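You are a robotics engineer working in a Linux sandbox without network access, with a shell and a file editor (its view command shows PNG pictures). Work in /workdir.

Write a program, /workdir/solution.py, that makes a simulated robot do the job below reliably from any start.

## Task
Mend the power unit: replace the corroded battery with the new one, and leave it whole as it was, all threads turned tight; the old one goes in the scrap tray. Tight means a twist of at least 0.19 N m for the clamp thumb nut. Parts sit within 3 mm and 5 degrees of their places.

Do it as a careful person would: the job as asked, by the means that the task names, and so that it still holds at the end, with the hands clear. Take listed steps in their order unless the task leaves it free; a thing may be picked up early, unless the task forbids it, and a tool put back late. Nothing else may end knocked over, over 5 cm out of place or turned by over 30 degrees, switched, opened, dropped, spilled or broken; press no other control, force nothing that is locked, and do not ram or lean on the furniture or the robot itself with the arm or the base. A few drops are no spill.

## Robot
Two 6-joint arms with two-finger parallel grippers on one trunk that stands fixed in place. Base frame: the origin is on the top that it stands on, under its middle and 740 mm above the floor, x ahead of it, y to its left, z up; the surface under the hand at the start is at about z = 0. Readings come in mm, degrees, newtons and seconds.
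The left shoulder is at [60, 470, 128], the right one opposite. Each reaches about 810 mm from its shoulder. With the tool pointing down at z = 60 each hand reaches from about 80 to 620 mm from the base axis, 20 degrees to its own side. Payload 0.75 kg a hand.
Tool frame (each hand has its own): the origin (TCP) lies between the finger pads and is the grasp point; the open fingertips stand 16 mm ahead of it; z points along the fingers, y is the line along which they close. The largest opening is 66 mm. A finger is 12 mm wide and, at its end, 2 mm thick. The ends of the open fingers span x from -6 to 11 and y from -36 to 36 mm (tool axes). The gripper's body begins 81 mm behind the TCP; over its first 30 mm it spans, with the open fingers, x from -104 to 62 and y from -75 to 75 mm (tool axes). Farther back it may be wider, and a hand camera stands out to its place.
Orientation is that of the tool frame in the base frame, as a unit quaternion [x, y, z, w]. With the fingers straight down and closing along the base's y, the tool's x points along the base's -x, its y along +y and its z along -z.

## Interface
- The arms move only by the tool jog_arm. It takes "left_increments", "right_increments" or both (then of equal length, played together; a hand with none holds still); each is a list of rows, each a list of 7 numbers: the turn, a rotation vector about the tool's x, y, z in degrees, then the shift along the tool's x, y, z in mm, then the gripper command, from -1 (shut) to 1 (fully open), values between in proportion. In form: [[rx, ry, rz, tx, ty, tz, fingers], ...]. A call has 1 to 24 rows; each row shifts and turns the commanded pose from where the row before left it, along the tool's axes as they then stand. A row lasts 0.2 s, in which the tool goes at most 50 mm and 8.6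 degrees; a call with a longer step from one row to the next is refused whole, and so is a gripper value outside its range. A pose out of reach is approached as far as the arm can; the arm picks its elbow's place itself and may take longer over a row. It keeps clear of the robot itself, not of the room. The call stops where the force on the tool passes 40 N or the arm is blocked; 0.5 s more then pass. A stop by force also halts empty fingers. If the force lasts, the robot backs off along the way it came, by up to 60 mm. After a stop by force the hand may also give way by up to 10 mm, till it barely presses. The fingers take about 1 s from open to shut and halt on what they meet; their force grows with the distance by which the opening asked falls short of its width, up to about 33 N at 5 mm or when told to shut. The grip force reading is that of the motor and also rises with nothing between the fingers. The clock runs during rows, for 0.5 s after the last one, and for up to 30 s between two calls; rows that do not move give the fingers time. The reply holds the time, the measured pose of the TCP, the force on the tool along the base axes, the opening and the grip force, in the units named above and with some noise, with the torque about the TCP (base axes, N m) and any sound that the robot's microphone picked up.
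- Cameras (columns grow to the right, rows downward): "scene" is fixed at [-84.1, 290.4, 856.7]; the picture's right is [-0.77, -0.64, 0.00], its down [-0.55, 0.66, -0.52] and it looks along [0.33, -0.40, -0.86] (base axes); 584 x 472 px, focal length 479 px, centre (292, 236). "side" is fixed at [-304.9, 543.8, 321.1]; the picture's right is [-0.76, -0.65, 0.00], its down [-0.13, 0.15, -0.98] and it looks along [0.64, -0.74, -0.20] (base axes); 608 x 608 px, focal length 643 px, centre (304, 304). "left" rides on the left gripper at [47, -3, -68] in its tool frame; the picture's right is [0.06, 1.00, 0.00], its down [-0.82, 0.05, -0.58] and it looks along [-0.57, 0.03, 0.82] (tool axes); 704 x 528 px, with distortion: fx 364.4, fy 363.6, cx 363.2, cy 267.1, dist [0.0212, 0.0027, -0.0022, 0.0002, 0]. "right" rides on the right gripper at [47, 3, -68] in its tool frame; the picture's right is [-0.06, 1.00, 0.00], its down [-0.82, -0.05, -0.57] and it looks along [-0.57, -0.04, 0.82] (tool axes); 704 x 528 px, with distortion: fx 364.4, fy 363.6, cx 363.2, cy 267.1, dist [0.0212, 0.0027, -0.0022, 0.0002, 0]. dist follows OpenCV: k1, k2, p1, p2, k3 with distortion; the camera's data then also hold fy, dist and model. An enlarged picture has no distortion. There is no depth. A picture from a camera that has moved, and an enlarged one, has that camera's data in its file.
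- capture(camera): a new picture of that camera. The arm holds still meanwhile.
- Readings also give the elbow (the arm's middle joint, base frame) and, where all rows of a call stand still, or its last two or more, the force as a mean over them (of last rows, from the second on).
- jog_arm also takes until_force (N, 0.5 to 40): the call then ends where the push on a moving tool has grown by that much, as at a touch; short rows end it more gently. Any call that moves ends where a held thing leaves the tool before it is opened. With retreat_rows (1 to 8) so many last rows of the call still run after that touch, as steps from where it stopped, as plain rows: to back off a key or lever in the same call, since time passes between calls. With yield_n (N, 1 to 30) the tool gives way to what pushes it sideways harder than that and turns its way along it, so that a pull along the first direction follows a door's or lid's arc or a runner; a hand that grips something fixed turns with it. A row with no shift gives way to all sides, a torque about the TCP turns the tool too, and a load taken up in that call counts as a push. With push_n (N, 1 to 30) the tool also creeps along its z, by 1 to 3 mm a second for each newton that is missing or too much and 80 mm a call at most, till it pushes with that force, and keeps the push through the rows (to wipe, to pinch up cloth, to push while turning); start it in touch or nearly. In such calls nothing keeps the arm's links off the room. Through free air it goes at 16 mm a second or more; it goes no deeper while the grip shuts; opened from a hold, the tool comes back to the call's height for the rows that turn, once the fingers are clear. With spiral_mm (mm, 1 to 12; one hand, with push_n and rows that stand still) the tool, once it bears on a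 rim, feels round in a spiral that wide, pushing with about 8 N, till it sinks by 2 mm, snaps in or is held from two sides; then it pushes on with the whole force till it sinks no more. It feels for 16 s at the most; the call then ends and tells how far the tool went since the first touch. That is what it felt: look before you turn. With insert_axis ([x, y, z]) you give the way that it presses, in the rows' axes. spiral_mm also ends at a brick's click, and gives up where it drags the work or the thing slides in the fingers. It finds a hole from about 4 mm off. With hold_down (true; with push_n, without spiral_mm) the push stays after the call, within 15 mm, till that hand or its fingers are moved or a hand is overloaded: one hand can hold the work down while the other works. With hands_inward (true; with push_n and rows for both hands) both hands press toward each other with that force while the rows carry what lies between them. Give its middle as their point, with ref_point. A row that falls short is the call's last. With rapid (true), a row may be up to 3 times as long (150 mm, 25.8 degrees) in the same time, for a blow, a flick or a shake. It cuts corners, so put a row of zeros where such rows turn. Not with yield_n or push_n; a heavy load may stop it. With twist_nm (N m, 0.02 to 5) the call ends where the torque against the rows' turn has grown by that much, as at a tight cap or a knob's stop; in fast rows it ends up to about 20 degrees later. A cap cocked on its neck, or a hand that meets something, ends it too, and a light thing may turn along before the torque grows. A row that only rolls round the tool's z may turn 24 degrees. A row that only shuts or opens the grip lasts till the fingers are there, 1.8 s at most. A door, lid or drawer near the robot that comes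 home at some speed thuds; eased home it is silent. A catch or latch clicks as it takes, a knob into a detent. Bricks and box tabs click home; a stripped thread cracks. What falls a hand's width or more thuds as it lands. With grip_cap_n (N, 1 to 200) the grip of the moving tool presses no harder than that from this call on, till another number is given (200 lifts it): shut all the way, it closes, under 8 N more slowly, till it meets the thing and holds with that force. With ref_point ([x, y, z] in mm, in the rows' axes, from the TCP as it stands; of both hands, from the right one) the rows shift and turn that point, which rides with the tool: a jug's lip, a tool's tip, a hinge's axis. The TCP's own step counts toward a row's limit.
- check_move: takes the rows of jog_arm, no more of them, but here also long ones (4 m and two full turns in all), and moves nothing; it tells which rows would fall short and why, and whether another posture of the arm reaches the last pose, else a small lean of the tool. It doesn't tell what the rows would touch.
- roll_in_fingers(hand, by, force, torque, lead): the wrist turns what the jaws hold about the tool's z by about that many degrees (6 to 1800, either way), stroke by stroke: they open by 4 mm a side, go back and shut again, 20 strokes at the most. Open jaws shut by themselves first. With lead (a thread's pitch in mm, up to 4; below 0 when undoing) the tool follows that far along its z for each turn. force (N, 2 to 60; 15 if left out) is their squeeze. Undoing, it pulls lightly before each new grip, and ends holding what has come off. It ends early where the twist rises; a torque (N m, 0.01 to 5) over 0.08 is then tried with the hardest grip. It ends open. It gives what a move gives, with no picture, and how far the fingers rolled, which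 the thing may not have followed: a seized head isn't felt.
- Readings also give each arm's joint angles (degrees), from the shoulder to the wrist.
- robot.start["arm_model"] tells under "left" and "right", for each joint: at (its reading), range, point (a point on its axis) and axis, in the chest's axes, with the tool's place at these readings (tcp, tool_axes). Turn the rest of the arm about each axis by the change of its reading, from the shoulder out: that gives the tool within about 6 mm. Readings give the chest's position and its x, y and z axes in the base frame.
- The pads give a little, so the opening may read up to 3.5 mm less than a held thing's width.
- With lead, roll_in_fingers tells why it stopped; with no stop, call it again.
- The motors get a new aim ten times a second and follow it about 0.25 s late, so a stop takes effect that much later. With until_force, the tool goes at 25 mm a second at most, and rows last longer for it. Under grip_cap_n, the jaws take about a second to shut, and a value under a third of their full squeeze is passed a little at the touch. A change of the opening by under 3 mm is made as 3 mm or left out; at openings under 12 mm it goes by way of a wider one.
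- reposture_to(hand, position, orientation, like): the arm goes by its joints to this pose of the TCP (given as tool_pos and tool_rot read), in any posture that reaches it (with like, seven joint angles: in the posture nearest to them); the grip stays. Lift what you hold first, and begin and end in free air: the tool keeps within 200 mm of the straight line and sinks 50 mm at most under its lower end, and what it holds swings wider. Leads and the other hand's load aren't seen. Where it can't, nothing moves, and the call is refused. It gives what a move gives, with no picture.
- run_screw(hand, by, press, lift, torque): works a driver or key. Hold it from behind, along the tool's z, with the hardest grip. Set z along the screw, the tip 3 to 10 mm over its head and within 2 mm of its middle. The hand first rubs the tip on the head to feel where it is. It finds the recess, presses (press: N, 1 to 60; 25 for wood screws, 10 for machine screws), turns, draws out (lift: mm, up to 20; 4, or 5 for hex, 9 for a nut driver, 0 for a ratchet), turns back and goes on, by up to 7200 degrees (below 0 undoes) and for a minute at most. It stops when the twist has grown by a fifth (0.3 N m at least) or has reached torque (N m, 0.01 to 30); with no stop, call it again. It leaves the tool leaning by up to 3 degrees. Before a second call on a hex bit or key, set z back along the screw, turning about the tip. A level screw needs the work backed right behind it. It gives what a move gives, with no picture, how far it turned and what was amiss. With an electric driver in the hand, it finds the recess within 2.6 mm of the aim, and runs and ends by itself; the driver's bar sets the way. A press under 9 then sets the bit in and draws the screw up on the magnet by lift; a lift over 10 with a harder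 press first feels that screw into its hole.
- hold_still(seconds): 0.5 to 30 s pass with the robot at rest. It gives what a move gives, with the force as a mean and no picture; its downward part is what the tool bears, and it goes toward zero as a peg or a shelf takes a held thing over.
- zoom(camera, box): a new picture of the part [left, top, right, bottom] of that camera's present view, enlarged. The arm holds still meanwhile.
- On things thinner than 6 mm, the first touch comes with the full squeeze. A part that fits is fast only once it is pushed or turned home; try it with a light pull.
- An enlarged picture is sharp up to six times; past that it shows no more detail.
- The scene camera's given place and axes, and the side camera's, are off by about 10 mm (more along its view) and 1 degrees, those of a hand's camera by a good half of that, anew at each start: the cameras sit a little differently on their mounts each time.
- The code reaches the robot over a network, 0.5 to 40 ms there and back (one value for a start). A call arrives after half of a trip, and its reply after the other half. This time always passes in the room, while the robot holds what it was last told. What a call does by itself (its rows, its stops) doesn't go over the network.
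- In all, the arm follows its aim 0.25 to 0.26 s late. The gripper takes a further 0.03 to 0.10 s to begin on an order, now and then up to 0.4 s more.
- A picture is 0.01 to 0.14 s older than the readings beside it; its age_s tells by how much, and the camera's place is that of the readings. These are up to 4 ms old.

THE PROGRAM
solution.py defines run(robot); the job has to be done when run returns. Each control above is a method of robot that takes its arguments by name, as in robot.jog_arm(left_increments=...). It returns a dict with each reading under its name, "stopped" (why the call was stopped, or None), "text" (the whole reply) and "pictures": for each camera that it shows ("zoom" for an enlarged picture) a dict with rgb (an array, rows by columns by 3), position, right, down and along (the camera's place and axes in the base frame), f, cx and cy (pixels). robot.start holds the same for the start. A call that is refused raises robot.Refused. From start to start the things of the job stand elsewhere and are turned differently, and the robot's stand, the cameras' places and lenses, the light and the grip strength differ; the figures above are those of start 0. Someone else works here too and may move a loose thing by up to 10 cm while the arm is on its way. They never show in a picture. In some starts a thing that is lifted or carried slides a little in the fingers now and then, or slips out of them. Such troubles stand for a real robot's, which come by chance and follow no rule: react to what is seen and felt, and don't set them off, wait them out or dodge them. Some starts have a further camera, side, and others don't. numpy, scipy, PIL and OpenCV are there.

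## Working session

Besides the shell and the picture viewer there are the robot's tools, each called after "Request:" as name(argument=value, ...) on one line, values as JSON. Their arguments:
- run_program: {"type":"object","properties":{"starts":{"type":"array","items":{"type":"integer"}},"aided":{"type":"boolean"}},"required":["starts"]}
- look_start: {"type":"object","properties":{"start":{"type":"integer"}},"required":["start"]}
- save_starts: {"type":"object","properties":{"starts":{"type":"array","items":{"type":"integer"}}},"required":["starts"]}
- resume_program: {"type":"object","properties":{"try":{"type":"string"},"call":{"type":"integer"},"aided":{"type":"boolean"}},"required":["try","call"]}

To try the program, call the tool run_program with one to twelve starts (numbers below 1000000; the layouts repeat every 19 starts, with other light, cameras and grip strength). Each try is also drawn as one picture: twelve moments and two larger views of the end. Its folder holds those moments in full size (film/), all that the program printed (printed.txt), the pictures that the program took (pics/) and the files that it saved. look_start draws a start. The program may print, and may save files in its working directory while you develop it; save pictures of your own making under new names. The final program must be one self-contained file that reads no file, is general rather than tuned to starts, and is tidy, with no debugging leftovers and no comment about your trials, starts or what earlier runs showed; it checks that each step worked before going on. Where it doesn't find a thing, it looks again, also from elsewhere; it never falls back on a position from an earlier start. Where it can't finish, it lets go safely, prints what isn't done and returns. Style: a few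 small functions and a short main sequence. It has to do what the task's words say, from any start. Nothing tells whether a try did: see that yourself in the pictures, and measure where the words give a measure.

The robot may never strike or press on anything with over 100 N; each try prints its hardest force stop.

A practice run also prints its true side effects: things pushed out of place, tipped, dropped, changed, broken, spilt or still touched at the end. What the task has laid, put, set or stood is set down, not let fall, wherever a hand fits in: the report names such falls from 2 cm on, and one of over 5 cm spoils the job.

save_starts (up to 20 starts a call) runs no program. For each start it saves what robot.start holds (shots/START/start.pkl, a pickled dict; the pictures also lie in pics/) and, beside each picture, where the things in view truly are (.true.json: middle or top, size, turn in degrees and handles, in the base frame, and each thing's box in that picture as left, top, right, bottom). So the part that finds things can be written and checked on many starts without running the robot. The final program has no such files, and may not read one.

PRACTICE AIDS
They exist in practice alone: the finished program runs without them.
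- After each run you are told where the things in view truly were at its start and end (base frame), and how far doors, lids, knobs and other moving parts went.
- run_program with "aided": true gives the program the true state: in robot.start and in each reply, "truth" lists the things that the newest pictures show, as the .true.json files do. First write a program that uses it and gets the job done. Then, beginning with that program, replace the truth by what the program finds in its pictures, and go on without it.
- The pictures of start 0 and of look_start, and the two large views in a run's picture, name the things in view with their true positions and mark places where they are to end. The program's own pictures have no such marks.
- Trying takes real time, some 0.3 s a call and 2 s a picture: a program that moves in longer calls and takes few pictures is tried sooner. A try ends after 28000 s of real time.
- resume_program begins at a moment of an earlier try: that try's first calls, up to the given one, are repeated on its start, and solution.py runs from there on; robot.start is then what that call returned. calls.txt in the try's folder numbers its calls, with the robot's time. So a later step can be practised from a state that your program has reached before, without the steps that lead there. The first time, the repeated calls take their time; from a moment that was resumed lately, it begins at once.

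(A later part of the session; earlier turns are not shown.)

View /workdir/runs/057_start0/film.png

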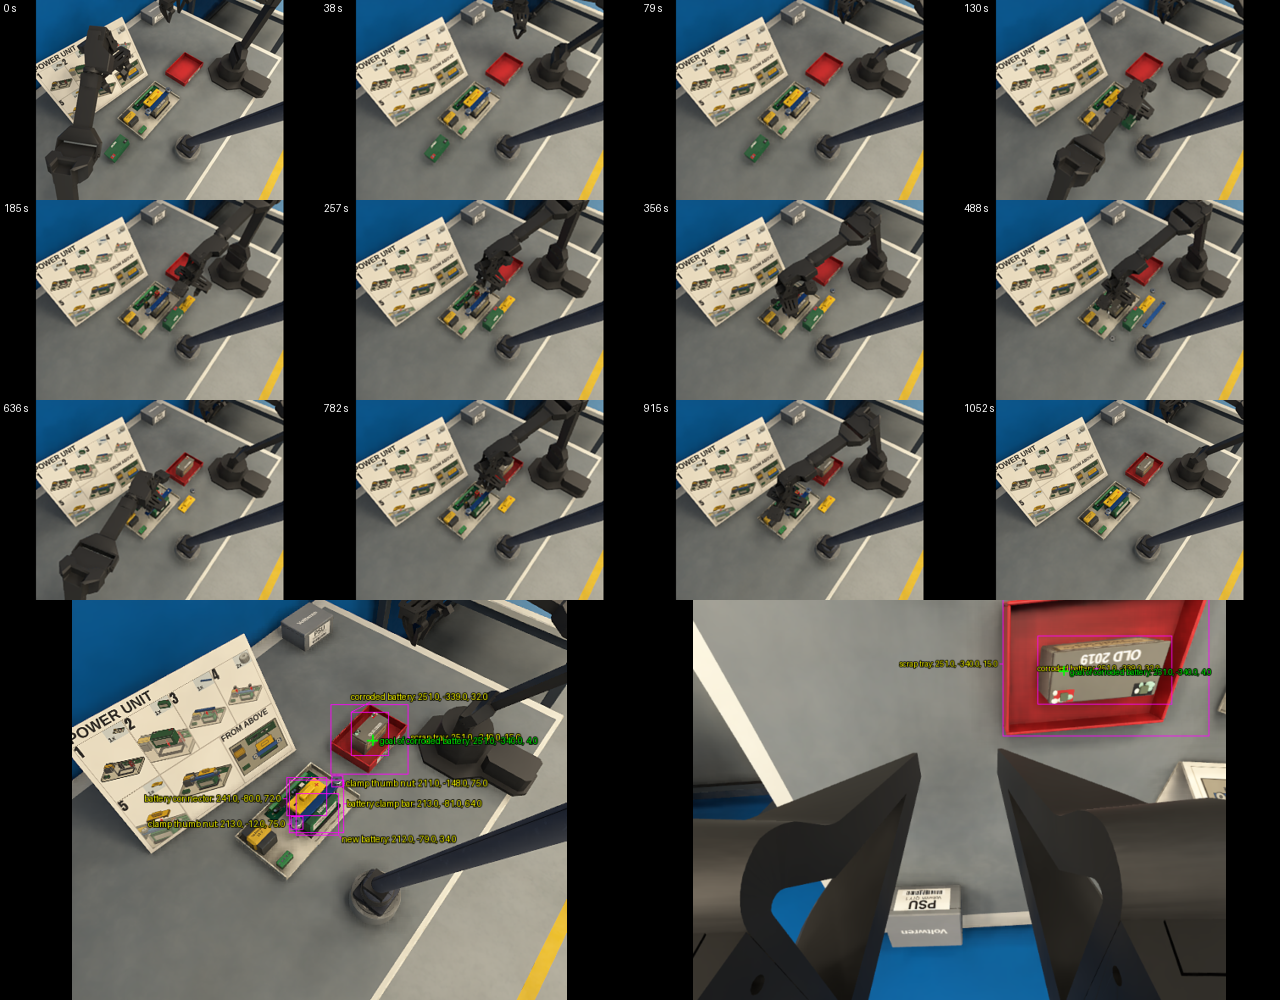

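```bash
cd /workdir; ls runs | tail -8; cut -c1-220 runs/057_start0/printed.txt | sed -n '20,260p'
```

```text
056_start1
056_start2
057_start0
057_start1
057_start2
057_start3
057_start4
057_start5
   cal right [ 2.6  0.1  0.1 -4.3 -3.8 -2.5] [-0.3  0.4 -0.4  0.1  0.3 -0. ] res [0.7 0.1 0.1 0.3 0.3 0.1]
   cal left [-2.3 -0.3 -0.1  2.9  2.   0.5] [ 1.4  0.8  0.1 -0.  -0.2 -0. ] res [0.5 0.5 0.3 0.1 0.2]
   spot [280   0] [ 264. -336.    0.] 0.96
   spot [ 264. -336.] [ 260. -340.    0.] 0.96
  L013 #34 scrap tra q0.85 d [ 0.3 -0.3 -1.8  0.1 -0.2  1. ] at [ 260.3 -340.3   -1.8    0.1   -0.2    1. ] [ 251 -340   15]y-90t0
   spot [280   0] [ 218.  200. -177.] 0.81
   spot [218. 200.] [ 215.  175. -177.] 0.79
  L014 #38 new batte q0.70 d [-0.6 -0.5  0.6 -0.1 -0.5  1.7] at [ 215.5  175.6    0.6   -0.8    0.1 -175.3] [218 176  28]y94t0
== fetch call 38 t 82.5 cpu 13
   place new battery [-86.7  10.    0. ] 0.0 s
  L015 #41 new batte q0.00 d [ 0.6  0.   0.   0.   0.  -0.1] at [ 215.   175.5    0.7   -0.8    0.1 -175.4] [286 230  28]y91t0
trouble: the new battery is not where it was thought to be
   spot [215.5 175.6] [ 281.5  231.6 -177. ] 0.86
  L016 #43 new batte q0.98 d [-1.2  0.7 -0.6  0.   0.3 -0.9] at [ 282.8  231.    -0.6    0.5    0.  -177.9] [286 230  28]y91t0
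   place new battery [-86.7  10.    0. ] 0.1 s
  L017 #47 new batte q0.70 d [-0.6 -0.4  1.5  0.5 -0.2  0.3] at [ 283.4  231.4    0.9    0.3   -0.8 -177.7] [286 230  28]y91t0
  L018 #51 new batte q0.70 d [-0.2  0.2  0.4  0.3 -0.  -0.2] at [ 283.6  231.2    1.3    0.3   -1.3 -177.8] [286 230  28]y91t0
   closed left 42.5 [  -0.1   -0.    48.9 -127.3 -127.3    0. ]
  L019 #60 new batte q0.63 d [ 0.9  0.8 -0.6 -0.4 -0.2  0.2] at [ 279.9  235.5    7.1   -1.2    0.9 -177.6] [282 233  33]y91t1
  L020 #65 new batte q0.71 d [ 0.  -0.2 -0.2 -0.2 -0.1 -0. ] at [131.7 -69.1  12.1   0.5  -1.2   0.6] [127 -68  41]y-90t1
   lower [-0.4 -0.1 -1.9 -0.1  0.1  0.1] F [-0.7, -0.7, 9.6]
== conn call 75 t 140.0 cpu 15
   place connector [ -86.7 -100.     0. ] 0.1 s
  L021 #80 power uni q0.84 d [ 0.   0.1 -0.4  0.1  0.  -0. ] at [216.8 -79.9  -0.4   0.1   0.    1. ] [241 -50  39]y-90t0
  L022 #85 power uni q0.85 d [-0.2 -0.1 -0.3  0.  -0.2  0. ] at [216.6 -80.   -0.7   0.2  -0.2   1. ] [241 -50  39]y-90t0
   closed right 12.9 [  -0.2    0.    29.4  127.3 -127.3   -0. ]
    #89 jog_arm  ['heard: pop']
  L023 #91 connector q0.62 d [-0.1  0.1  1.  -0.7 -0.2 -0.3] at [244.4 -82.   80.3  -2.    0.3   0.9] [241 -82  93]y-90t1
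  L024 #95 connector q0.81 d [-0.   0.3 -0.5  0.5 -0.1 -0.1] at [ 132.  -181.    14.7    0.9   -0.2    1.3] [ 126 -180   28]y-90t1
   lower [-0.5 -0.6 -0.  -0.1 -0.1  0.1] F [0.3, -0.6, 7.5]
== nut0 call 103 t 181.9 cpu 16
   place thumb nut [ -66.6 -180.    -0. ] 0.2 s
  L025 #107 power uni q0.90 d [-0.4 -0.6 -0.1 -0.2  0.1 -0.3] at [216.1 -80.6  -0.7   0.   -0.1   0.7] [240 -51  39]y-90t0
  L026 #113 power uni q0.93 d [-0.1  0.7  0.4 -0.   0.   0. ] at [216.1 -79.9  -0.3  -0.   -0.1   0.7] [240 -51  39]y-90t0
    tw #121 -165 [ 218.3 -146.8   88.5] 22.9 0.0 [(-90.0, 69.0), (-135.0, 70.0)] [([59.0, 69.0], 0)]
    tw #126 -165 [ 217.3 -147.7   89.5] 22.9 -0.04 [(-90.0, 69.0), (-166.0, 71.0)] [([59.0, 69.0], 0)]
    tw #132 -165 [ 216.8 -148.3   91.3] 22.9 -0.06 [(-90.0, 69.0), (160.0, 72.0)] [([59.0, 69.0], 0)]
    tw #137 -165 [ 217.7 -147.5   92.7] 22.9 -0.03 [(-90.0, 69.0), (125.0, 73.0)] [([59.0, 69.0], 0)]
    tw #142 -165 [ 217.9 -147.    94. ] 22.9 0.0 [(-90.0, 69.0), (90.0, 73.0)] [([59.0, 69.0], 0)]
    tw #148 -165 [ 217.8 -147.2   97. ] 22.9 0.03 [(-90.0, 69.0), (56.0, 74.0)] [([59.0, 69.0], 0)]
   gives False [0.6, 0.7, -0.9]
    tw #161 -165 [ 216.8 -148.3   94.9] 23.7 0.02 [(-90.0, 69.0), (24.0, 75.0)] [([59.0, 69.0], 0)]
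   gives True [-0.9, -1.6, -1.7]
  L027 #171 thumb nut q0.63 d [-0.   0.2  0.   0.  -0.   0. ] at [ 217.5 -148.7  101.3    0.6   -0.3 -129.5] [213 -12  75]y-90t0 [ 212 -149  107]y24t1
  L028 #174 thumb nut q0.32 d [-0.2  0.   0.   0.  -0.   0. ] at [ 150.6 -261.4   12.3   -0.2    0.2    0.9] [213 -12  75]y-90t0 [ 143 -260   18]y-116t0
   lower [ 0.7 -0.2  0.1 -0.3 -0.2 -0.4] F [0.3, -1.8, 13.3]
== nut1 call 182 t 308.6 cpu 17
   place thumb nut [-76.1 129.9  90. ] 0.0 s
  L029 #186 power uni q0.83 d [-0.6 -0.5  0.2  0.1  0.2 -0. ] at [215.4 -80.4  -0.1   0.1   0.1   0.7] [240 -51  39]y-90t0
  L030 #190 power uni q0.86 d [ 0.1  0.3 -0.2  0.  -0.1  0.1] at [215.5 -80.1  -0.3   0.1  -0.    0.7] [240 -51  39]y-90t0
    tw #198 -165 [214.2 -13.   89.6] 22.9 -0.04 [(-124.0, 70.0), (-116.0, 0.0)] [([59.0, 69.0], 0)]
    tw #204 -165 [214.4 -12.5  90.5] 22.9 -0.04 [(-158.0, 71.0), (-116.0, 0.0)] [([59.0, 69.0], 0)]
    tw #209 -165 [214.7 -12.1  92.2] 22.9 0.02 [(167.0, 72.0), (-116.0, 0.0)] [([59.0, 69.0], 0)]
    tw #214 -165 [214.4 -12.3  94.3] 22.9 -0.03 [(133.0, 73.0), (-116.0, 0.0)] [([59.0, 69.0], 0)]
    tw #220 -165 [214.3 -12.4  95.4] 23.3 -0.02 [(101.0, 73.0), (-116.0, 0.0)] [([59.0, 69.0], 0)]
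    tw #225 -165 [214.5 -12.3  96.7] 23.7 -0.02 [(68.0, 74.0), (-116.0, 0.0)] [([59.0, 69.0], 0)]
   gives False [-0.2, 0.9, -1.2]
    tw #236 -165 [215.  -12.4  97. ] 23.7 -0.01 [(35.0, 75.0), (-116.0, 0.0)] [([59.0, 69.0], 0)]
   gives True [0.4, 0.3, -0.7]
  L031 #247 thumb nut q0.62 d [-1.3  0.2  0.   0.   0.   0. ] at [ 216.8  -11.6   95.1    0.4   -0.5 -121.6] [214 -13  99]y35t0 [ 143 -258    6]y-116t0
  L032 #251 thumb nut q0.37 d [ 0.3  1.2 -0.   0.   0.  -0. ] at [138.8  50.   12.4   0.   -0.2  90.7] [140  51  16]y157t0 [ 143 -258    6]y-116t0
   lower [ 0.4 -0.5  2.4 -0.3 -0.  -0.1] F [0.3, -2.1, 8.5]
== bar call 258 t 436.1 cpu 19
   place clamp bar [-145.5  -79.9   -0. ] 0.1 s
  L033 #262 power uni q0.88 d [ 0.6 -0.1 -0.1 -0.1  0.  -0.1] at [216.1 -80.2  -0.4   0.    0.    0.7] [240 -51  39]y-90t0
  L034 #267 power uni q0.88 d [-0.4  0.   0.1  0.1  0.1  0.2] at [215.8 -80.2  -0.3   0.2   0.1   0.9] [240 -51  39]y-90t0
   closed right 16.6 [   0.7   -0.    20.   127.3 -127.3   -0. ]
  L035 #274 clamp bar q0.92 d [-0.4  0.4 -0.4 -1.1  0.1 -0.2] at [214.4 -78.2  89.3  -0.6   0.    0.5] [211 -79  95]y-91t0
  L036 #277 clamp bar q0.94 d [-0.   0.   0.7 -0.5  0.  -0.1] at [  72.1 -160.7   14.7   -1.    -0.     0.4] [  67 -159   19]y-91t0
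   lower [ 1.5  0.5  0.2 -0.  -0.3 -0.2] F [-0.3, -3.1, 17.1]
== old call 285 t 473.7 cpu 20
  L037 #289 power uni q0.90 d [ 0.2  0.2 -0.  -0.1 -0.2 -0.1] at [215.9 -80.   -0.4   0.1  -0.1   0.7] [240 -51  39]y-90t0
  L038 #293 power uni q0.79 d [ 0.1 -0.1 -0.3  0.1 -0.   0.1] at [216.  -80.   -0.7   0.2  -0.1   0.8] [240 -51  39]y-90t0
   closed right 42.5 [  -0.1    0.    48.9  127.3 -127.3   -0. ]
  L039 #299 old batte q0.63 d [ 0.   0.1 -0.4 -0.7 -0.4 -0.4] at [214.6 -83.9  18.8  -2.1  -0.3   0.5] [211 -83  47]y-90t2
  L040 #303 old batte q0.70 d [ 0.5  0.  -0.   0.2 -0.7  0.1] at [ 260.1 -340.3   14.8    0.2   -0.4    1.1] [ 250 -342   43]y-90t1
   lower [ 0.1  1.8  0.7  0.2 -0.2  0.1] F [-1.6, -3.0, 19.2]
== NEW call 311 t 509.0 cpu 22
  L041 #315 new batte q0.64 d [-2.6 -0.2 -1.2 -0.1 -0.3  0.1] at [126.9 -70.5  -1.2  -0.1  -0.3   1.2] [123 -69  28]y-90t0
  L042 #321 new batte q0.77 d [-0.   0.1  0.1  0.1 -0.  -0. ] at [126.9 -70.4  -1.1  -0.   -0.3   1.2] [123 -69  28]y-90t0
   closed right 42.5 [  -0.1    0.    49.7  127.3 -127.3   -0. ]
  L043 #327 new batte q0.58 d [-0.5  0.6  0.3  0.6  0.3 -0.5] at [128.2 -74.    4.8  -0.9   0.1   1. ] [125 -73  33]y-90t2
  L044 #331 new batte q0.57 d [ 0.1 -0.5 -0.4 -0.5 -0.2  0.1] at [216.3 -80.8  44.9   0.2  -0.6   1.4] [212 -81  74]y-90t0
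  L045 #331 power uni q0.90 d [-0.3 -0.   0.5 -0.1  0.3 -0.1] at [215.8 -80.1  -0.1   0.    0.2   0.8] [240 -51  39]y-90t0
  L046 #334 power uni q0.80 d [-0.   0.3  0.2 -0.   0.  -0. ] at [215.8 -79.8   0.    0.    0.2   0.8] [240 -51  39]y-90t0
dipped False [-0.6 -0.5  7.4 -0.4  0.  -0.1]
   lower [-0.9  0.3 -1.3 -0.1  0.2  0. ] F [-2.6, -5.9, 16.8]
seated [-1.1  0.3 -1.3 -0.1  0.2  0. ]
== BAR call 348 t 551.3 cpu 23
  L047 #353 clamp bar q0.99 d [ 1.3 -1.2  0.  -0.8 -0.1 -0. ] at [  72.9 -160.7    0.    -0.8   -0.1    0.5] [  66 -157    5]y-91t0
  L048 #357 clamp bar q0.90 d [-1.   0.1  0.4 -0.   0.  -0.1] at [  71.9 -160.6    0.4   -0.8   -0.1    0.4] [  66 -157    5]y-91t0
   closed right 16.6 [   0.6   -0.    19.2  127.3 -127.3   -0. ]
  L049 #363 clamp bar q0.93 d [-0.4  1.1 -0.1 -0.1  0.1  0. ] at [  72.1 -158.5   15.7   -1.1   -0.1   -0.5] [  67 -156   20]y-92t0
  L050 #366 clamp bar q0.83 d [ 0.   0.3 -0.6  0.3 -0.  -0. ] at [213.4 -78.3  99.8   0.2   0.7   0.7] [210 -80 105]y-90t1
  L051 #366 power uni q0.81 d [ 0.  -0.3  0.1 -0.1 -0.  -0. ] at [215.8 -80.1   0.1  -0.    0.1   0.7] [240 -51  39]y-90t0
  L052 #371 power uni q0.81 d [-0.1 -0.2 -0.1  0.1  0.1  0. ] at [215.7 -80.2   0.    0.1   0.2   0.8] [240 -51  39]y-90t0
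dipped False [ 0.2  0.3 16.6 -0.1  0.1  0.1]
   lower [-0.4  0.6 -0.9  0.2 -0.   0.1] F [-0.8, 0.5, 14.2]
seated [-0.3  0.7 -0.9  0.2 -0.   0.1]
== NUT1 call 391 t 599.7 cpu 25
  L053 #396 thumb nut q0.77 d [ 0.2 -2.   0.   0.   0.   0. ] at [142.4  49.6   0.    0.    0.   90.6] [141  51   6]y157t0 [ 143 -258    6]y-116t0
  L054 #400 thumb nut q0.75 d [ 0.  -0.2  0.   0.   0.   0. ] at [142.7  49.6   0.    0.    0.   90.6] [141  51   6]y157t0 [ 143 -258    6]y-116t0
   closed left 23.7 [   0.     0.    20.8 -127.3 -127.3    0. ]
  L055 #410 thumb nut q0.48 d [ 1.   0.5  0.  -0.   0.  -0. ] at [141.7  50.9  15.6  -0.2   0.   90.6] [140  52  22]y160t0 [ 143 -258    6]y-116t0
  L056 #413 thumb nut q0.42 d [ 1.   0.3  0.   0.   0.  -0. ] at [212.6 -12.  100.6  -0.1   0.8   0.5] [210 -13 106]y70t1 [ 143 -258    6]y-116t0
  L057 #413 power uni q0.79 d [ 0.6 -0.   0.3 -0.2 -0.1 -0.1] at [216.2 -80.2   0.3  -0.2   0.2   0.6] [240 -51  39]y-90t0
  L058 #417 power uni q0.77 d [ 0.2 -0.1  0.   0.  -0.1 -0. ] at [216.5 -80.4   0.4  -0.2   0.1   0.6] [240 -51  39]y-90t0
    tw #418 -165 [215.7 -12.5 104.5] 23.7 -0.01 [(-108.0, 84.0), (-116.0, 0.0)] [([59.0, 69.0], 0)]
   settle left 10 [-0.2  0.2  0.4  0.1  0.1 -0.1] [-0.   0.3  0.5 -0.3 -0.3  0.3] [0.2 1.1 0.2 0.1 0.1 0.2]
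dipped True [ 0.1  0.4  8.   0.   0.2 -0.1]
    tw #430 165 [217.5 -13.6  95.5] 23.3 0.02 [(-82.0, 74.0), (-116.0, 0.0)] [([59.0, 69.0], 0)]
   gives False [0.1, -0.6, -5.6]
    tw #441 165 [216.6 -12.4  89.7] 22.9 0.03 [(-52.0, 74.0), (-116.0, 0.0)] [([59.0, 69.0], 0)]
    tw #446 165 [216.1 -11.8  88.9] 22.9 0.01 [(-21.0, 73.0), (-116.0, 0.0)] [([59.0, 69.0], 0)]
    tw #451 165 [215.5 -11.3  89.2] 22.9 0.02 [(14.0, 72.0), (-116.0, 0.0)] [([59.0, 69.0], 0)]
    tw #457 165 [215.7 -11.5  88.2] 22.9 0.03 [(50.0, 71.0), (-116.0, 0.0)] [([59.0, 69.0], 0)]
    tw #462 165 [216.3 -12.3  88.6] 22.9 0.06 [(85.0, 70.0), (-116.0, 0.0)] [([59.0, 69.0], 0)]
== NUT0 call 464 t 722.4 cpu 26
  L059 #471 thumb nut q0.81 d [ 0.5  0.   0.   0.   0.  -0. ] at [ 151.2 -260.4    0.     0.     0.     0.6] [213 -12  76]y84t0 [ 143 -258    6]y-116t0
  L060 #476 thumb nut q0.68 d [-0.5  0.2  0.   0.   0.  -0. ] at [ 150.7 -260.1    0.     0.     0.     0.6] [213 -12  76]y84t0 [ 143 -258    6]y-116t0
   closed right 23.7 [   0.    -0.    21.5  127.3 -127.3   -0. ]
  L061 #486 thumb nut q0.32 d [-0.2 -0.7  0.  -0.  -0.   0. ] at [ 154.1 -256.3   21.8    1.4   -0.6    0.6] [213 -12  76]y84t0 [ 146 -255   28]y-116t1
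  L062 #489 thumb nut q0.52 d [-0.5 -0.5  0.   0.  -0.  -0. ] at [ 217.7 -150.3  100.1   -0.9    0.7    0.6] [213 -12  76]y84t0 [ 212 -150  106]y-116t1
  L063 #489 power uni q0.92 d [-0.4  0.5 -0.6  0.1 -0.2 -0. ] at [216.1 -79.8  -0.2  -0.   -0.    0.6] [240 -50  39]y-91t0
  L064 #492 power uni q0.92 d [-0.2  0.4 -0.2  0.  -0.   0. ] at [215.9 -79.4  -0.4  -0.   -0.1   0.6] [240 -50  39]y-91t0
    tw #493 -165 [ 217.9 -147.2  103.6] 23.7 -0.01 [(84.0, 70.0), (23.0, 82.0)] [([59.0, 69.0], 0)]
dipped False [ 0.3 -0.4  5.8 -0.6  0.   0.1]
    tw #501 165 [ 216.4 -147.2   94.8] 22.9 0.02 [(84.0, 70.0), (43.0, 74.0)] [([59.0, 69.0], 0)]
   gives False [0.2, 0.1, 0.9]
    tw #515 165 [ 216.9 -146.2   89.8] 22.9 0.02 [(84.0, 70.0), (76.0, 73.0)] [([59.0, 69.0], 0)]
    tw #520 165 [ 216.8 -146.3   89.3] 22.9 0.04 [(84.0, 70.0), (111.0, 72.0)] [([59.0, 69.0], 0)]
    tw #525 165 [ 216.6 -146.4   89.1] 22.9 0.03 [(84.0, 70.0), (148.0, 71.0)] [([59.0, 69.0], 0)]
    tw #531 165 [ 216.6 -146.7   89.4] 22.9 0.02 [(84.0, 70.0), (-177.0, 70.0)] [([59.0, 69.0], 0)]
    tw #536 165 [ 216.6 -146.6   88.7] 22.9 0.01 [(84.0, 70.0), (-141.0, 70.0)] [([59.0, 69.0], 0)]
== T0 call 538 t 850.3 cpu 27
  L065 #542 power uni q0.92 d [ 0.  -0.5  0.2  0.   0.2 -0.1] at [215.9 -80.   -0.2   0.    0.1   0.5] [240 -50  39]y-91t0
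  L066 #546 power uni q0.93 d [-0.   0.4 -0.1 -0.  -0.1  0. ] at [215.9 -79.5  -0.3  -0.   -0.    0.5] [240 -50  39]y-91t0
    tw #568 72 [ 214.2 -147.7   87. ] 22.9 0.17 [(84.0, 70.0), (-12.0, 69.0)] [([59.0, 70.0], 0)]
    tw #569 82 [ 214.2 -147.2   87.1] 22.9 0.13 [(84.0, 70.0), (-20.0, 69.0)] [([59.0, 70.0], 0)]
    tw #570 93 [ 214.8 -147.2   87.4] 22.9 0.25 [(84.0, 70.0), (-28.0, 69.0)] [([59.0, 70.0], 0)]
== T1 call 573 t 888.3 cpu 29
  L067 #576 power uni q0.81 d [-0.9 -0.2  0.   0.  -0.1 -0.1] at [215.  -79.8  -0.3  -0.   -0.1   0.4] [240 -50  39]y-91t0
  L068 #580 power uni q0.89 d [0.2 0.2 0.2 0.  0.1 0.1] at [215.2 -79.6  -0.1   0.    0.    0.5] [240 -50  39]y-91t0
    tw #604 64 [213.2 -11.7  89.5] 22.9 0.13 [(-139.0, 69.0), (-28.0, 69.0)] [([59.0, 69.0], 0)]
    tw #607 101 [213.3 -11.3  89.5] 22.9 0.16 [(-175.0, 69.0), (-28.0, 69.0)] [([59.0, 69.0], 0)]
    tw #608 111 [213.4 -11.1  89.3] 22.9 0.15 [(175.0, 69.0), (-28.0, 69.0)] [([59.0, 69.0], 0)]
    tw #609 122 [213.6 -11.   89.4] 22.9 0.16 [(164.0, 69.0), (-28.0, 69.0)] [([59.0, 69.0], 0)]
    tw #610 132 [213.9 -10.8  89.5] 22.9 0.15 [(153.0, 69.0), (-28.0, 69.0)] [([59.0, 69.0], 0)]
    tw #611 143 [214.1 -10.8  89.4] 22.9 0.13 [(143.0, 69.0), (-28.0, 69.0)] [([59.0, 69.0], 0)]
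    tw #612 155 [214.3 -10.8  89.4] 22.9 0.12 [(132.0, 69.0), (-28.0, 69.0)] [([59.0, 69.0], 0)]
    tw #613 167 [214.6 -10.8  89.3] 22.9 0.22 [(120.0, 69.0), (-28.0, 69.0)] [([59.0, 69.0], 0)]
    tw #621 -150 [215.5 -11.   90.4] 22.9 0.2 [(112.0, 69.0), (-28.0, 69.0)] [([59.0, 69.0], 0)]
    tw #622 -141 [215.6 -11.1  90.4] 22.9 0.2 [(104.0, 69.0), (-28.0, 69.0)] [([59.0, 69.0], 0)]
    tw #623 -132 [215.7 -11.4  90.3] 22.9 0.19 [(96.0, 69.0), (-28.0, 69.0)] [([59.0, 69.0], 0)]
    tw #624 -123 [215.8 -11.5  90.3] 22.9 0.24 [(88.0, 69.0), (-28.0, 69.0)] [([59.0, 69.0], 0)]
    tw #625 -116 [216.  -11.7  90.3] 22.9 0.28 [(82.0, 69.0), (-28.0, 69.0)] [([59.0, 69.0], 0)]
    tw #626 -110 [215.9 -11.8  90.3] 22.9 0.31 [(78.0, 69.0), (-28.0, 69.0)] [([59.0, 69.0], 0)]
    tw #627 -106 [216.1 -11.8  90.4] 22.9 0.35 [(75.0, 69.0), (-28.0, 69.0)] [([59.0, 69.0], 0)]
    tw #628 -102 [216.3 -11.9  90.4] 22.9 0.43 [(73.0, 69.0), (-28.0, 69.0)] [([59.0, 69.0], 0)]
    tw #629 -103 [216.5 -11.8  90.4] 22.9 0.14 [(73.0, 69.0), (-28.0, 69.0)] [([59.0, 69.0], 0)]
== T2 call 631 t 948.2 cpu 30
  L069 #634 power uni q0.91 d [ 0.7 -0.1 -0.3  0.   0.1 -0. ] at [216.  -79.6  -0.4   0.    0.1   0.5] [240 -50  39]y-91t0
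  L070 #638 power uni q0.92 d [-0.2 -0.   0.3 -0.1 -0.1  0. ] at [215.8 -79.6  -0.2  -0.   -0.    0.5] [240 -50  39]y-91t0
    tw #647 -150 [ 216.6 -147.4   89.2] 23.3 0.49 [(73.0, 69.0), (-28.0, 69.0)] [([59.0, 69.0], 0)]
    tw #648 -152 [ 216.6 -147.4   89.2] 23.3 0.12 [(73.0, 69.0), (-28.0, 69.0)] [([59.0, 69.0], 0)]
== T3 call 650 t 972.5 cpu 31
  L071 #653 power uni q0.79 d [-0.6 -0.1  0.3 -0.   0.1 -0.1] at [215.2 -79.7   0.2  -0.    0.1   0.4] [240 -50  39]y-91t0
  L072 #658 power uni q0.86 d [-0.3  0.2 -0.4  0.1 -0.   0.2] at [214.9 -79.5  -0.2   0.    0.    0.5] [240 -50  39]y-91t0
    tw #669 -136 [214.1 -12.1  90.4] 22.9 0.49 [(70.0, 69.0), (-28.0, 69.0)] [([59.0, 69.0], 0)]
== CONN call 672 t 1001.9 cpu 32
  L073 #676 connector q0.95 d [ 1.   0.5 -0.1 -0.6 -0.1 -0.1] at [ 130.6 -180.2   -0.1   -0.6   -0.1    1. ] [ 124 -179   13]y-90t0
  L074 #682 connector q0.96 d [-0.6 -0.4  0.4  0.3  0.1  0.1] at [ 130.  -180.6    0.3   -0.3   -0.     1.1] [ 124 -179   13]y-90t0
   closed right 12.9 [   0.4   -0.    30.2  127.3 -127.3   -0. ]
  L075 #688 connector q0.87 d [-0.3  0.1 -0.3  0.1  0.  -0.4] at [ 131.3 -178.2   16.1    0.1   -0.3    0.5] [ 125 -177   29]y-90t0
  L076 #692 connector q0.72 d [ 0.1 -0.2  0.7 -0.5 -0.1  0.1] at [245.3 -79.3  92.9  -0.5  -0.1   0.7] [242 -80 105]y-90t0
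  L077 #692 power uni q0.87 d [ 0.7  0.1 -0.1  0.2 -0.  -0.1] at [215.6 -79.4  -0.3   0.2   0.    0.5] [240 -50  39]y-91t0
  L078 #695 power uni q0.91 d [-0.2 -0.2 -0.2 -0.1 -0.1 -0. ] at [215.4 -79.6  -0.5   0.1  -0.    0.4] [240 -50  39]y-91t0
dipped False [ 0.3  0.1  2.2 -0.4  0.2  0.2]
    #707 jog_arm  ['heard: snap']
   lower [ 0.   0.2  0.8  0.5 -0.2  0.2] F [-3.1, -8.0, 25.9]
seated [ 0.2  0.4  0.8  0.5 -0.2  0.2]
== rest call 710 t 1047.6 cpu 33
== end call 711
```

```bash
cd /workdir; cut -c1-200 runs/057_start5/printed.txt | sed -n '28,260p' | grep -v "power uni q"
```

```text
== fetch call 38 t 80.9 cpu 13
   place new battery [-83.2  11.8  -0. ] 0.1 s
  L015 #42 new batte q0.52 d [ 0.9  1.3  0.2 -0.3  0.3  0.8] at [206.4 153.3   0.4   0.1   0.3 -79.1] [202 155  28]y-169t0
  L016 #47 new batte q0.55 d [-0.5  0.7  0.5  0.1  0.  -0.1] at [207.  153.9   0.9   0.2   0.2 -79.2] [202 155  28]y-169t0
   closed left 42.7 [  -0.4   -0.    48.9 -127.3 -127.3    0. ]
  L017 #57 new batte q0.48 d [ 1.6 -1.9 -0.5 -0.2 -0.4 -0.3] at [204.1 161.5   5.1   0.7   1.7 -79.1] [200 163  32]y-169t2
  L018 #61 new batte q0.56 d [ 0.7  0.5 -0.3  0.4 -0.9 -0. ] at [132.7 -65.    8.6   1.2  -0.9  -0.1] [133 -65  38]y-90t1
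   lower [ 0.9  0.5 -1.  -0.1 -0.   0.4] F [0.2, -3.2, 8.8]
== conn call 68 t 123.8 cpu 14
   place connector [-93.2 -98.2  -0. ] 0.1 s
   closed right 12.8 [  -0.4    0.    29.1  127.3 -127.3   -0. ]
    #83 jog_arm  ['heard: pop']
  L021 #85 connector q0.63 d [ 0.3  0.2  1.  -0.8 -0.2  0.3] at [241.2 -83.8  83.   -1.7   0.6  -0.1] [241 -81  95]y-90t2
  L022 #89 connector q0.69 d [-0.1  0.1 -0.5  0.6  0.2 -0.1] at [ 119.1 -179.9   13.7    0.7    0.1   -0.2] [ 119 -179   26]y-90t1
   lower [0.8 0.  0.7 0.1 0.3 0.1] F [-0.9, -0.3, 11.9]
== nut0 call 97 t 166.9 cpu 15
   place thumb nut [ -73.2 -168.3   -0. ] 0.2 s
    tw #113 -165 [ 214.3 -147.9   89.4] 22.9 0.0 [(-90.0, 69.0), (-132.0, 70.0)] [([59.0, 69.0], 0)]
    tw #119 -165 [ 213.2 -149.2   90.7] 22.7 0.0 [(-90.0, 69.0), (-164.0, 71.0)] [([59.0, 69.0], 0)]
    tw #125 -165 [ 213.1 -149.3   92.7] 22.9 -0.01 [(-90.0, 69.0), (163.0, 72.0)] [([59.0, 69.0], 0)]
    tw #133 -165 [ 212.3 -150.2   93.4] 23.2 -0.06 [(-90.0, 69.0), (131.0, 73.0)] [([59.0, 69.0], 0)]
    tw #138 -165 [ 213.1 -149.4   94.4] 23.7 -0.01 [(-90.0, 69.0), (99.0, 73.0)] [([59.0, 69.0], 0)]
    tw #143 -165 [ 213.3 -149.1   95. ] 23.8 0.03 [(-90.0, 69.0), (68.0, 74.0)] [([59.0, 69.0], 0)]
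   gives False [1.2, 0.3, -0.1]
    tw #153 -165 [ 213.2 -149.1   96.6] 23.8 -0.03 [(-90.0, 69.0), (37.0, 75.0)] [([59.0, 69.0], 0)]
   gives True [-1.0, 1.0, 0.1]
  L025 #164 thumb nut q0.57 d [-1.  0. -0.  0.  0. -0.] at [ 216.7 -150.2   97.7    0.9    0.5 -128.9] [213 -12  75]y-90t0 [ 215 -150  102]y36t1
  L026 #167 thumb nut q0.33 d [-0.5 -1.2 -0.  -0.   0.   0. ] at [ 142.8 -251.7   14.7   -0.2    0.1   -0.4] [213 -12  75]y-90t0 [ 143 -249   18]y-106t0
   lower [ 1.1 -0.4  1.9 -0.  -0.2 -0.1] F [-3.1, -5.0, 22.6]
== nut1 call 174 t 293.1 cpu 17
   place thumb nut [-73.1 131.3  90. ] 0.0 s
    tw #192 -165 [212.3 -13.4  91.5] 22.7 -0.01 [(-122.0, 70.0), (-105.0, 0.0)] [([59.0, 69.0], 0)]
    tw #199 -165 [212.2 -13.3  92.2] 22.7 -0.04 [(-154.0, 71.0), (-105.0, 0.0)] [([59.0, 69.0], 0)]
    tw #206 -165 [212.8 -12.5  92.4] 22.9 -0.04 [(171.0, 72.0), (-105.0, 0.0)] [([59.0, 69.0], 0)]
    tw #211 -165 [213.3 -11.6  93.4] 22.9 0.0 [(136.0, 73.0), (-105.0, 0.0)] [([59.0, 69.0], 0)]
   settle right 8 [-0.5 -0.   0.5 -0.1  0.2 -0.1] [ 0.1  0.7  0.5 -0.6 -0.4 -0.1] [0.1 1.1 0.4 0.1 0.3 0.2]
    tw #223 -165 [212.2 -14.1  95.1] 23.5 -0.04 [(104.0, 73.0), (-105.0, 0.0)] [([59.0, 69.0], 0)]
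    tw #228 -165 [212.5 -13.3  97.5] 23.8 -0.03 [(74.0, 74.0), (-105.0, 0.0)] [([59.0, 69.0], 0)]
   gives False [-0.6, 1.0, 0.1]
    tw #240 -165 [212.8 -13.1  97.9] 23.8 0.02 [(43.0, 76.0), (-105.0, 0.0)] [([59.0, 69.0], 0)]
   gives True [0.4, 0.1, -0.8]
  L029 #251 thumb nut q0.51 d [-0.7 -0.2  0.  -0.   0.   0. ] at [ 214.7  -11.9  104.4    0.3    0.6 -120.8] [214 -12 108]y43t1 [ 141 -249    6]y-105t0
  L030 #255 thumb nut q0.33 d [-0.2  0.5  0.  -0.  -0.  -0. ] at [139.3  50.2  13.8   0.1   0.2  89.9] [143  52  18]y163t0 [ 141 -249    6]y-105t0
   lower [ 0.1  0.7  2.1  0.   0.1 -0.2] F [0.1, 2.7, 12.0]
== bar call 262 t 435.3 cpu 18
   place clamp bar [-132.5 -168.3   -0. ] 0.2 s
   closed right 16.8 [  -0.3    0.    18.9  127.3 -127.3   -0. ]
  L033 #278 clamp bar q0.89 d [ 0.1  1.4 -0.3 -0.5  0.   0. ] at [213.1 -82.3  91.8  -0.5   0.1  -0.2] [213 -81  97]y-90t0
  L034 #281 clamp bar q0.76 d [ 0.   0.5  0.9 -0.9  0.   0. ] at [  81.3 -250.9   12.9   -1.5   -0.1    0.1] [  81 -250   16]y-90t0
   lower [ 0.8  0.8  1.6  0.1  0.2 -0.3] F [-1.2, -3.3, 23.3]
== old call 288 t 472.5 cpu 19
   closed right 42.7 [  -0.     0.    48.5  127.3 -127.3   -0. ]
  L037 #305 old batte q0.59 d [ 0.2  0.4 -0.7 -0.5 -0.2 -0.1] at [212.  -82.7  14.2  -1.2   0.2  -0. ] [212 -81  43]y-90t1
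  L038 #310 old batte q0.57 d [ 0.1  0.  -0.   0.1 -0.1  0.1] at [ 253.7 -340.4   17.9    0.9   -0.4  179.8] [ 252 -338   46]y90t0
   lower [ 0.7 -0.4 -1.   0.2 -0.2 -0. ] F [-2.0, 0.2, 15.8]
== NEW call 319 t 519.6 cpu 21
  L039 #324 new batte q0.65 d [-0.9  0.8 -0.8 -0.1 -0.3 -0.3] at [130.  -68.7  -0.8  -0.1  -0.3   0.1] [130 -67  28]y-90t0
  L040 #328 new batte q0.65 d [-0.1  0.3 -0.2  0.  -0.1  0.1] at [129.9 -68.4  -0.9  -0.1  -0.3   0.2] [130 -67  28]y-90t0
   closed right 42.7 [  -0.2    0.    47.   127.3 -127.3   -0. ]
  L041 #335 new batte q0.60 d [ 0.2  0.2  0.2 -0.2 -0.1  0.1] at [129.6 -73.4   1.2  -1.5  -0.4   0.4] [130 -71  29]y-90t1
  L042 #339 new batte q0.60 d [-0.   0.1 -0.3  0.4 -0.  -0.2] at [213.1 -82.6  43.    0.6  -0.1   0. ] [213 -82  72]y-90t1
   settle right 13 [ 0.5 -0.6 -0.3 -0.1 -0.1 -0.1] [-0.3  1.2  0.5 -0.5 -0.3 -0.2] [0.2 1.  0.4 0.2 0.3 0.2]
dipped False [ 0.2 -1.8  8.6 -0.5  0.1 -0.2]
   lower [-0.4  0.6 -1.4  0.3  0.1  0.4] F [-0.9, -1.3, 14.1]
seated [-0.5  0.9 -1.4  0.3  0.1  0.4]
== BAR call 367 t 581.7 cpu 23
  L045 #372 clamp bar q0.72 d [ 1.  -0.5  0.8  0.1 -0.  -0.4] at [  81.7 -249.7    0.8    0.1   -0.    -0.6] [  81 -248    5]y-91t0
  L046 #378 clamp bar q0.73 d [-0.7 -0.4  0.5 -0.1  0.   0.1] at [  81.  -250.1    1.3    0.    -0.    -0.5] [  81 -248    5]y-91t0
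   closed right 16.8 [   0.4   -0.    19.1  127.3 -127.3   -0. ]
  L047 #385 clamp bar q0.78 d [ 0.2  1.9 -0.1 -1.   0.   0.3] at [  82.4 -249.9   15.9   -0.9   -0.4   -0.6] [  82 -249   19]y-91t0
  L048 #388 clamp bar q0.81 d [-0.1  0.6 -0.9  0.4  0.  -0.1] at [211.6 -76.2  99.1   0.2   0.2  -0. ] [212 -76 105]y-90t1
dipped True [-1.3 -0.5 19.5 -0.1 -0.  -0. ]
   lower [-2.5  0.6 16.8  0.3 -0.1  0. ] F [-0.4, 0.2, 16.6]
seated [-2.5  0.7 16.8  0.3 -0.1  0. ]
  L051 #405 clamp bar q0.79 d [-0.  -0.5  0.1 -1.   0.  -0.1] at [211.3 -82.7 103.3  -0.9   0.3  -0.2] [211 -82 109]y-90t1
dipped True [ 0.3 -0.4 16.3 -0.3  0.1  0.2]
    #417 jog_arm  ['the right tool went since the first touch: [-1.7, -1.7, -0.7]']
   lower [-1.5  0.9 -2.1 -0.2 -0.1  0.1] F [2.4, -10.5, 15.5]
seated [-1.5  0.8 -2.1 -0.2 -0.1  0.1]
== NUT1 call 423 t 665.5 cpu 25
  L054 #429 thumb nut q0.75 d [ 1. -5.  0.  0.  0. -0.] at [145.   51.7   0.    0.    0.   89.9] [143  53   6]y163t0 [ 141 -249    6]y-105t0
  L055 #433 thumb nut q0.67 d [ 0. -0.  0.  0.  0. -0.] at [145.   51.7   0.    0.    0.   89.9] [143  53   6]y163t0 [ 141 -249    6]y-105t0
   closed left 23.8 [   0.     0.    20.2 -127.3 -127.3    0. ]
  L056 #443 thumb nut q0.53 d [ 1.2 -0.8  0.  -0.  -0.   0. ] at [142.9  52.5   7.5  -0.2  -0.9  90.1] [140  53  14]y162t1 [ 141 -249    6]y-105t0
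  L057 #446 thumb nut q0.25 d [ 1.  -0.5  0.  -0.   0.  -0. ] at [211.7 -12.  101.8   0.4   0.3  -0.3] [212 -10 107]y72t1 [ 141 -249    6]y-105t0
    tw #450 -165 [213.4 -14.2 104.3] 23.8 -0.04 [(-106.0, 84.0), (-105.0, 0.0)] [([59.0, 69.0], 0)]
dipped True [ 0.1  0.2  8.   0.1 -0.1 -0. ]
    tw #458 165 [212.5 -14.7  95. ] 23.4 0.03 [(-66.0, 74.0), (-105.0, 0.0)] [([59.0, 69.0], 0)]
   gives False [-1.2, 5.4, -5.2]
    tw #469 165 [212.7 -14.8  89. ] 23.7 0.04 [(-32.0, 73.0), (-105.0, 0.0)] [([59.0, 69.0], 0)]
    tw #475 165 [212.1 -14.   90. ] 23.8 0.01 [(-1.0, 73.0), (-105.0, 0.0)] [([59.0, 69.0], 0)]
    tw #481 165 [212.7 -14.9  90.4] 23.8 0.04 [(31.0, 72.0), (-105.0, 0.0)] [([59.0, 69.0], 0)]
    tw #491 165 [211.6 -13.1  88.2] 23.7 0.02 [(62.0, 71.0), (-105.0, 0.0)] [([59.0, 69.0], 0)]
    tw #498 165 [212.7 -14.8  91. ] 23.0 0.03 [(92.0, 70.0), (-105.0, 0.0)] [([59.0, 69.0], 0)]
== NUT0 call 500 t 795.3 cpu 26
  L060 #507 thumb nut q0.82 d [0.5 0.  0.  0.  0.  0. ] at [ 141.7 -250.4    0.     0.     0.     0. ] [212 -11  76]y92t0 [ 141 -249    6]y-105t0
  L061 #513 thumb nut q0.68 d [-0.2  0.5  0.   0.   0.   0. ] at [ 141.5 -249.9    0.     0.     0.     0. ] [212 -11  76]y92t0 [ 141 -249    6]y-105t0
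   closed right 23.8 [   0.    -0.    20.8  127.3 -127.3   -0. ]
  L062 #523 thumb nut q0.30 d [-0.5  0.3  0.  -0.  -0.  -0. ] at [ 143.4 -243.6   21.2    2.5   -0.9    0.1] [212 -11  76]y92t0 [ 143 -242   27]y-107t2
  L063 #526 thumb nut q0.45 d [ 0.2  0.7  0.   0.   0.  -0. ] at [ 214.9 -150.7   97.3   -0.9    0.7   -0.1] [212 -11  76]y92t0 [ 215 -150  104]y-107t2
    tw #530 -165 [ 212.1 -148.3  102.7] 23.8 0.01 [(92.0, 70.0), (35.0, 82.0)] [([59.0, 69.0], 0)]
dipped False [ 0.3  0.1  5.  -0.1  0.4 -0.1]
    tw #535 165 [ 211.4 -147.8   94. ] 23.8 0.02 [(92.0, 70.0), (64.0, 74.0)] [([59.0, 69.0], 0)]
   gives False [-1.2, -1.5, -2.9]
    tw #547 165 [ 211.3 -148.4   89.8] 23.7 0.03 [(92.0, 70.0), (96.0, 73.0)] [([59.0, 69.0], 0)]
    tw #553 165 [ 211.1 -147.9   89.5] 23.0 0.01 [(92.0, 70.0), (125.0, 72.0)] [([59.0, 69.0], 0)]
    tw #558 165 [ 211.5 -147.9   89.9] 22.7 0.0 [(92.0, 70.0), (156.0, 71.0)] [([59.0, 69.0], 0)]
    tw #563 165 [ 211.5 -147.9   89.6] 22.9 0.05 [(92.0, 70.0), (-171.0, 70.0)] [([59.0, 69.0], 0)]
    tw #568 165 [ 211.4 -147.8   89.9] 22.9 0.03 [(92.0, 70.0), (-135.0, 69.0)] [([59.0, 69.0], 0)]
== T0 call 570 t 917.9 cpu 28
   settle right 7 [ 0.  -0.7 -0.2 -0.3  0.   0.2] [ 0.6  1.7 -0.1  0.6  0.   0.1] [0.1 0.9 0.4 0.1 0.2 0.1]
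    tw #605 57 [ 210.9 -148.5   89. ] 22.9 0.18 [(92.0, 70.0), (10.0, 69.0)] [([59.0, 70.0], 0)]
== T1 call 608 t 961.3 cpu 29
    tw #644 77 [211.1 -12.5  88.8] 22.7 0.12 [(-148.0, 69.0), (10.0, 69.0)] [([59.0, 69.0], 0)]
    tw #646 103 [211.2 -12.3  88.7] 22.7 0.14 [(-173.0, 69.0), (10.0, 69.0)] [([59.0, 69.0], 0)]
    tw #647 114 [211.2 -12.3  88.7] 22.7 0.16 [(176.0, 69.0), (10.0, 69.0)] [([59.0, 69.0], 0)]
    tw #648 124 [211.3 -12.2  88.7] 22.7 0.13 [(165.0, 69.0), (10.0, 69.0)] [([59.0, 69.0], 0)]
    tw #649 136 [211.4 -12.2  88.7] 22.7 0.16 [(154.0, 69.0), (10.0, 69.0)] [([59.0, 69.0], 0)]
    tw #650 146 [211.5 -12.2  88.7] 22.7 0.22 [(144.0, 69.0), (10.0, 69.0)] [([59.0, 69.0], 0)]
    tw #651 154 [211.5 -12.2  88.6] 22.7 0.21 [(137.0, 69.0), (10.0, 69.0)] [([59.0, 69.0], 0)]
    tw #652 163 [211.6 -12.3  88.6] 22.7 0.3 [(130.0, 69.0), (10.0, 69.0)] [([59.0, 69.0], 0)]
    tw #657 -150 [211.6 -12.9  89.4] 22.9 0.48 [(123.0, 69.0), (10.0, 69.0)] [([59.0, 69.0], 0)]
== T2 call 660 t 1015.8 cpu 30
    tw #675 -150 [ 212.4 -147.2   90.7] 22.9 0.4 [(122.0, 69.0), (10.0, 69.0)] [([59.0, 69.0], 0)]
    tw #676 -146 [ 213.  -147.    90.6] 23.2 0.38 [(122.0, 69.0), (9.0, 69.0)] [([59.0, 69.0], 0)]
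    tw #677 -142 [ 213.7 -146.9   90.9] 23.4 0.39 [(122.0, 69.0), (9.0, 69.0)] [([59.0, 69.0], 0)]
    tw #678 -138 [ 214.4 -146.7   90.8] 23.0 0.17 [(122.0, 69.0), (9.0, 69.0)] [([59.0, 69.0], 0)]
    tw #679 -128 [ 216.5 -146.9   91.3] 22.1 0.28 [(122.0, 69.0), (9.0, 69.0)] [([59.0, 69.0], 0)]
    tw #680 -122 [ 217.2 -146.9   91.1] 21.9 0.29 [(122.0, 69.0), (9.0, 69.0)] [([59.0, 69.0], 0)]
    #682 jog_arm  ['stopped in row 1 (right hand): the held thing left the tool; the commanded pose is now the measured one']
trouble: stopped in row 1 (right hand): the held thing left the tool; the commanded pose is now the measured one
TROUBLE stopped in row 1 (right hand): the held thing left the tool; the commanded pose is now the measured one call 682
  File "solution.py", line 937, in persist
    return step()
  File "solution.py", line 956, in <lambda>
    ("T2", lambda: tighten(bench, bench.nuts[0], TIGHT)), ("T3", lambda: tighten(bench, bench.nuts[1], TIGHT)),
                   ~~~~~~~^^^^^^^^^^^^^^^^^^^^^^^^^^^^^
  File "solution.py", line 833, in tighten
    arm.twist(angle)
    ~~~~~~~~~^^^^^^^
  File "solution.py", line 1034, in twist
    a = s.sense * s.aim[5]; _twist(s, angle, **k)
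                            ~~~~~~^^^^^^^^^^^^^^^

== end call 682
```

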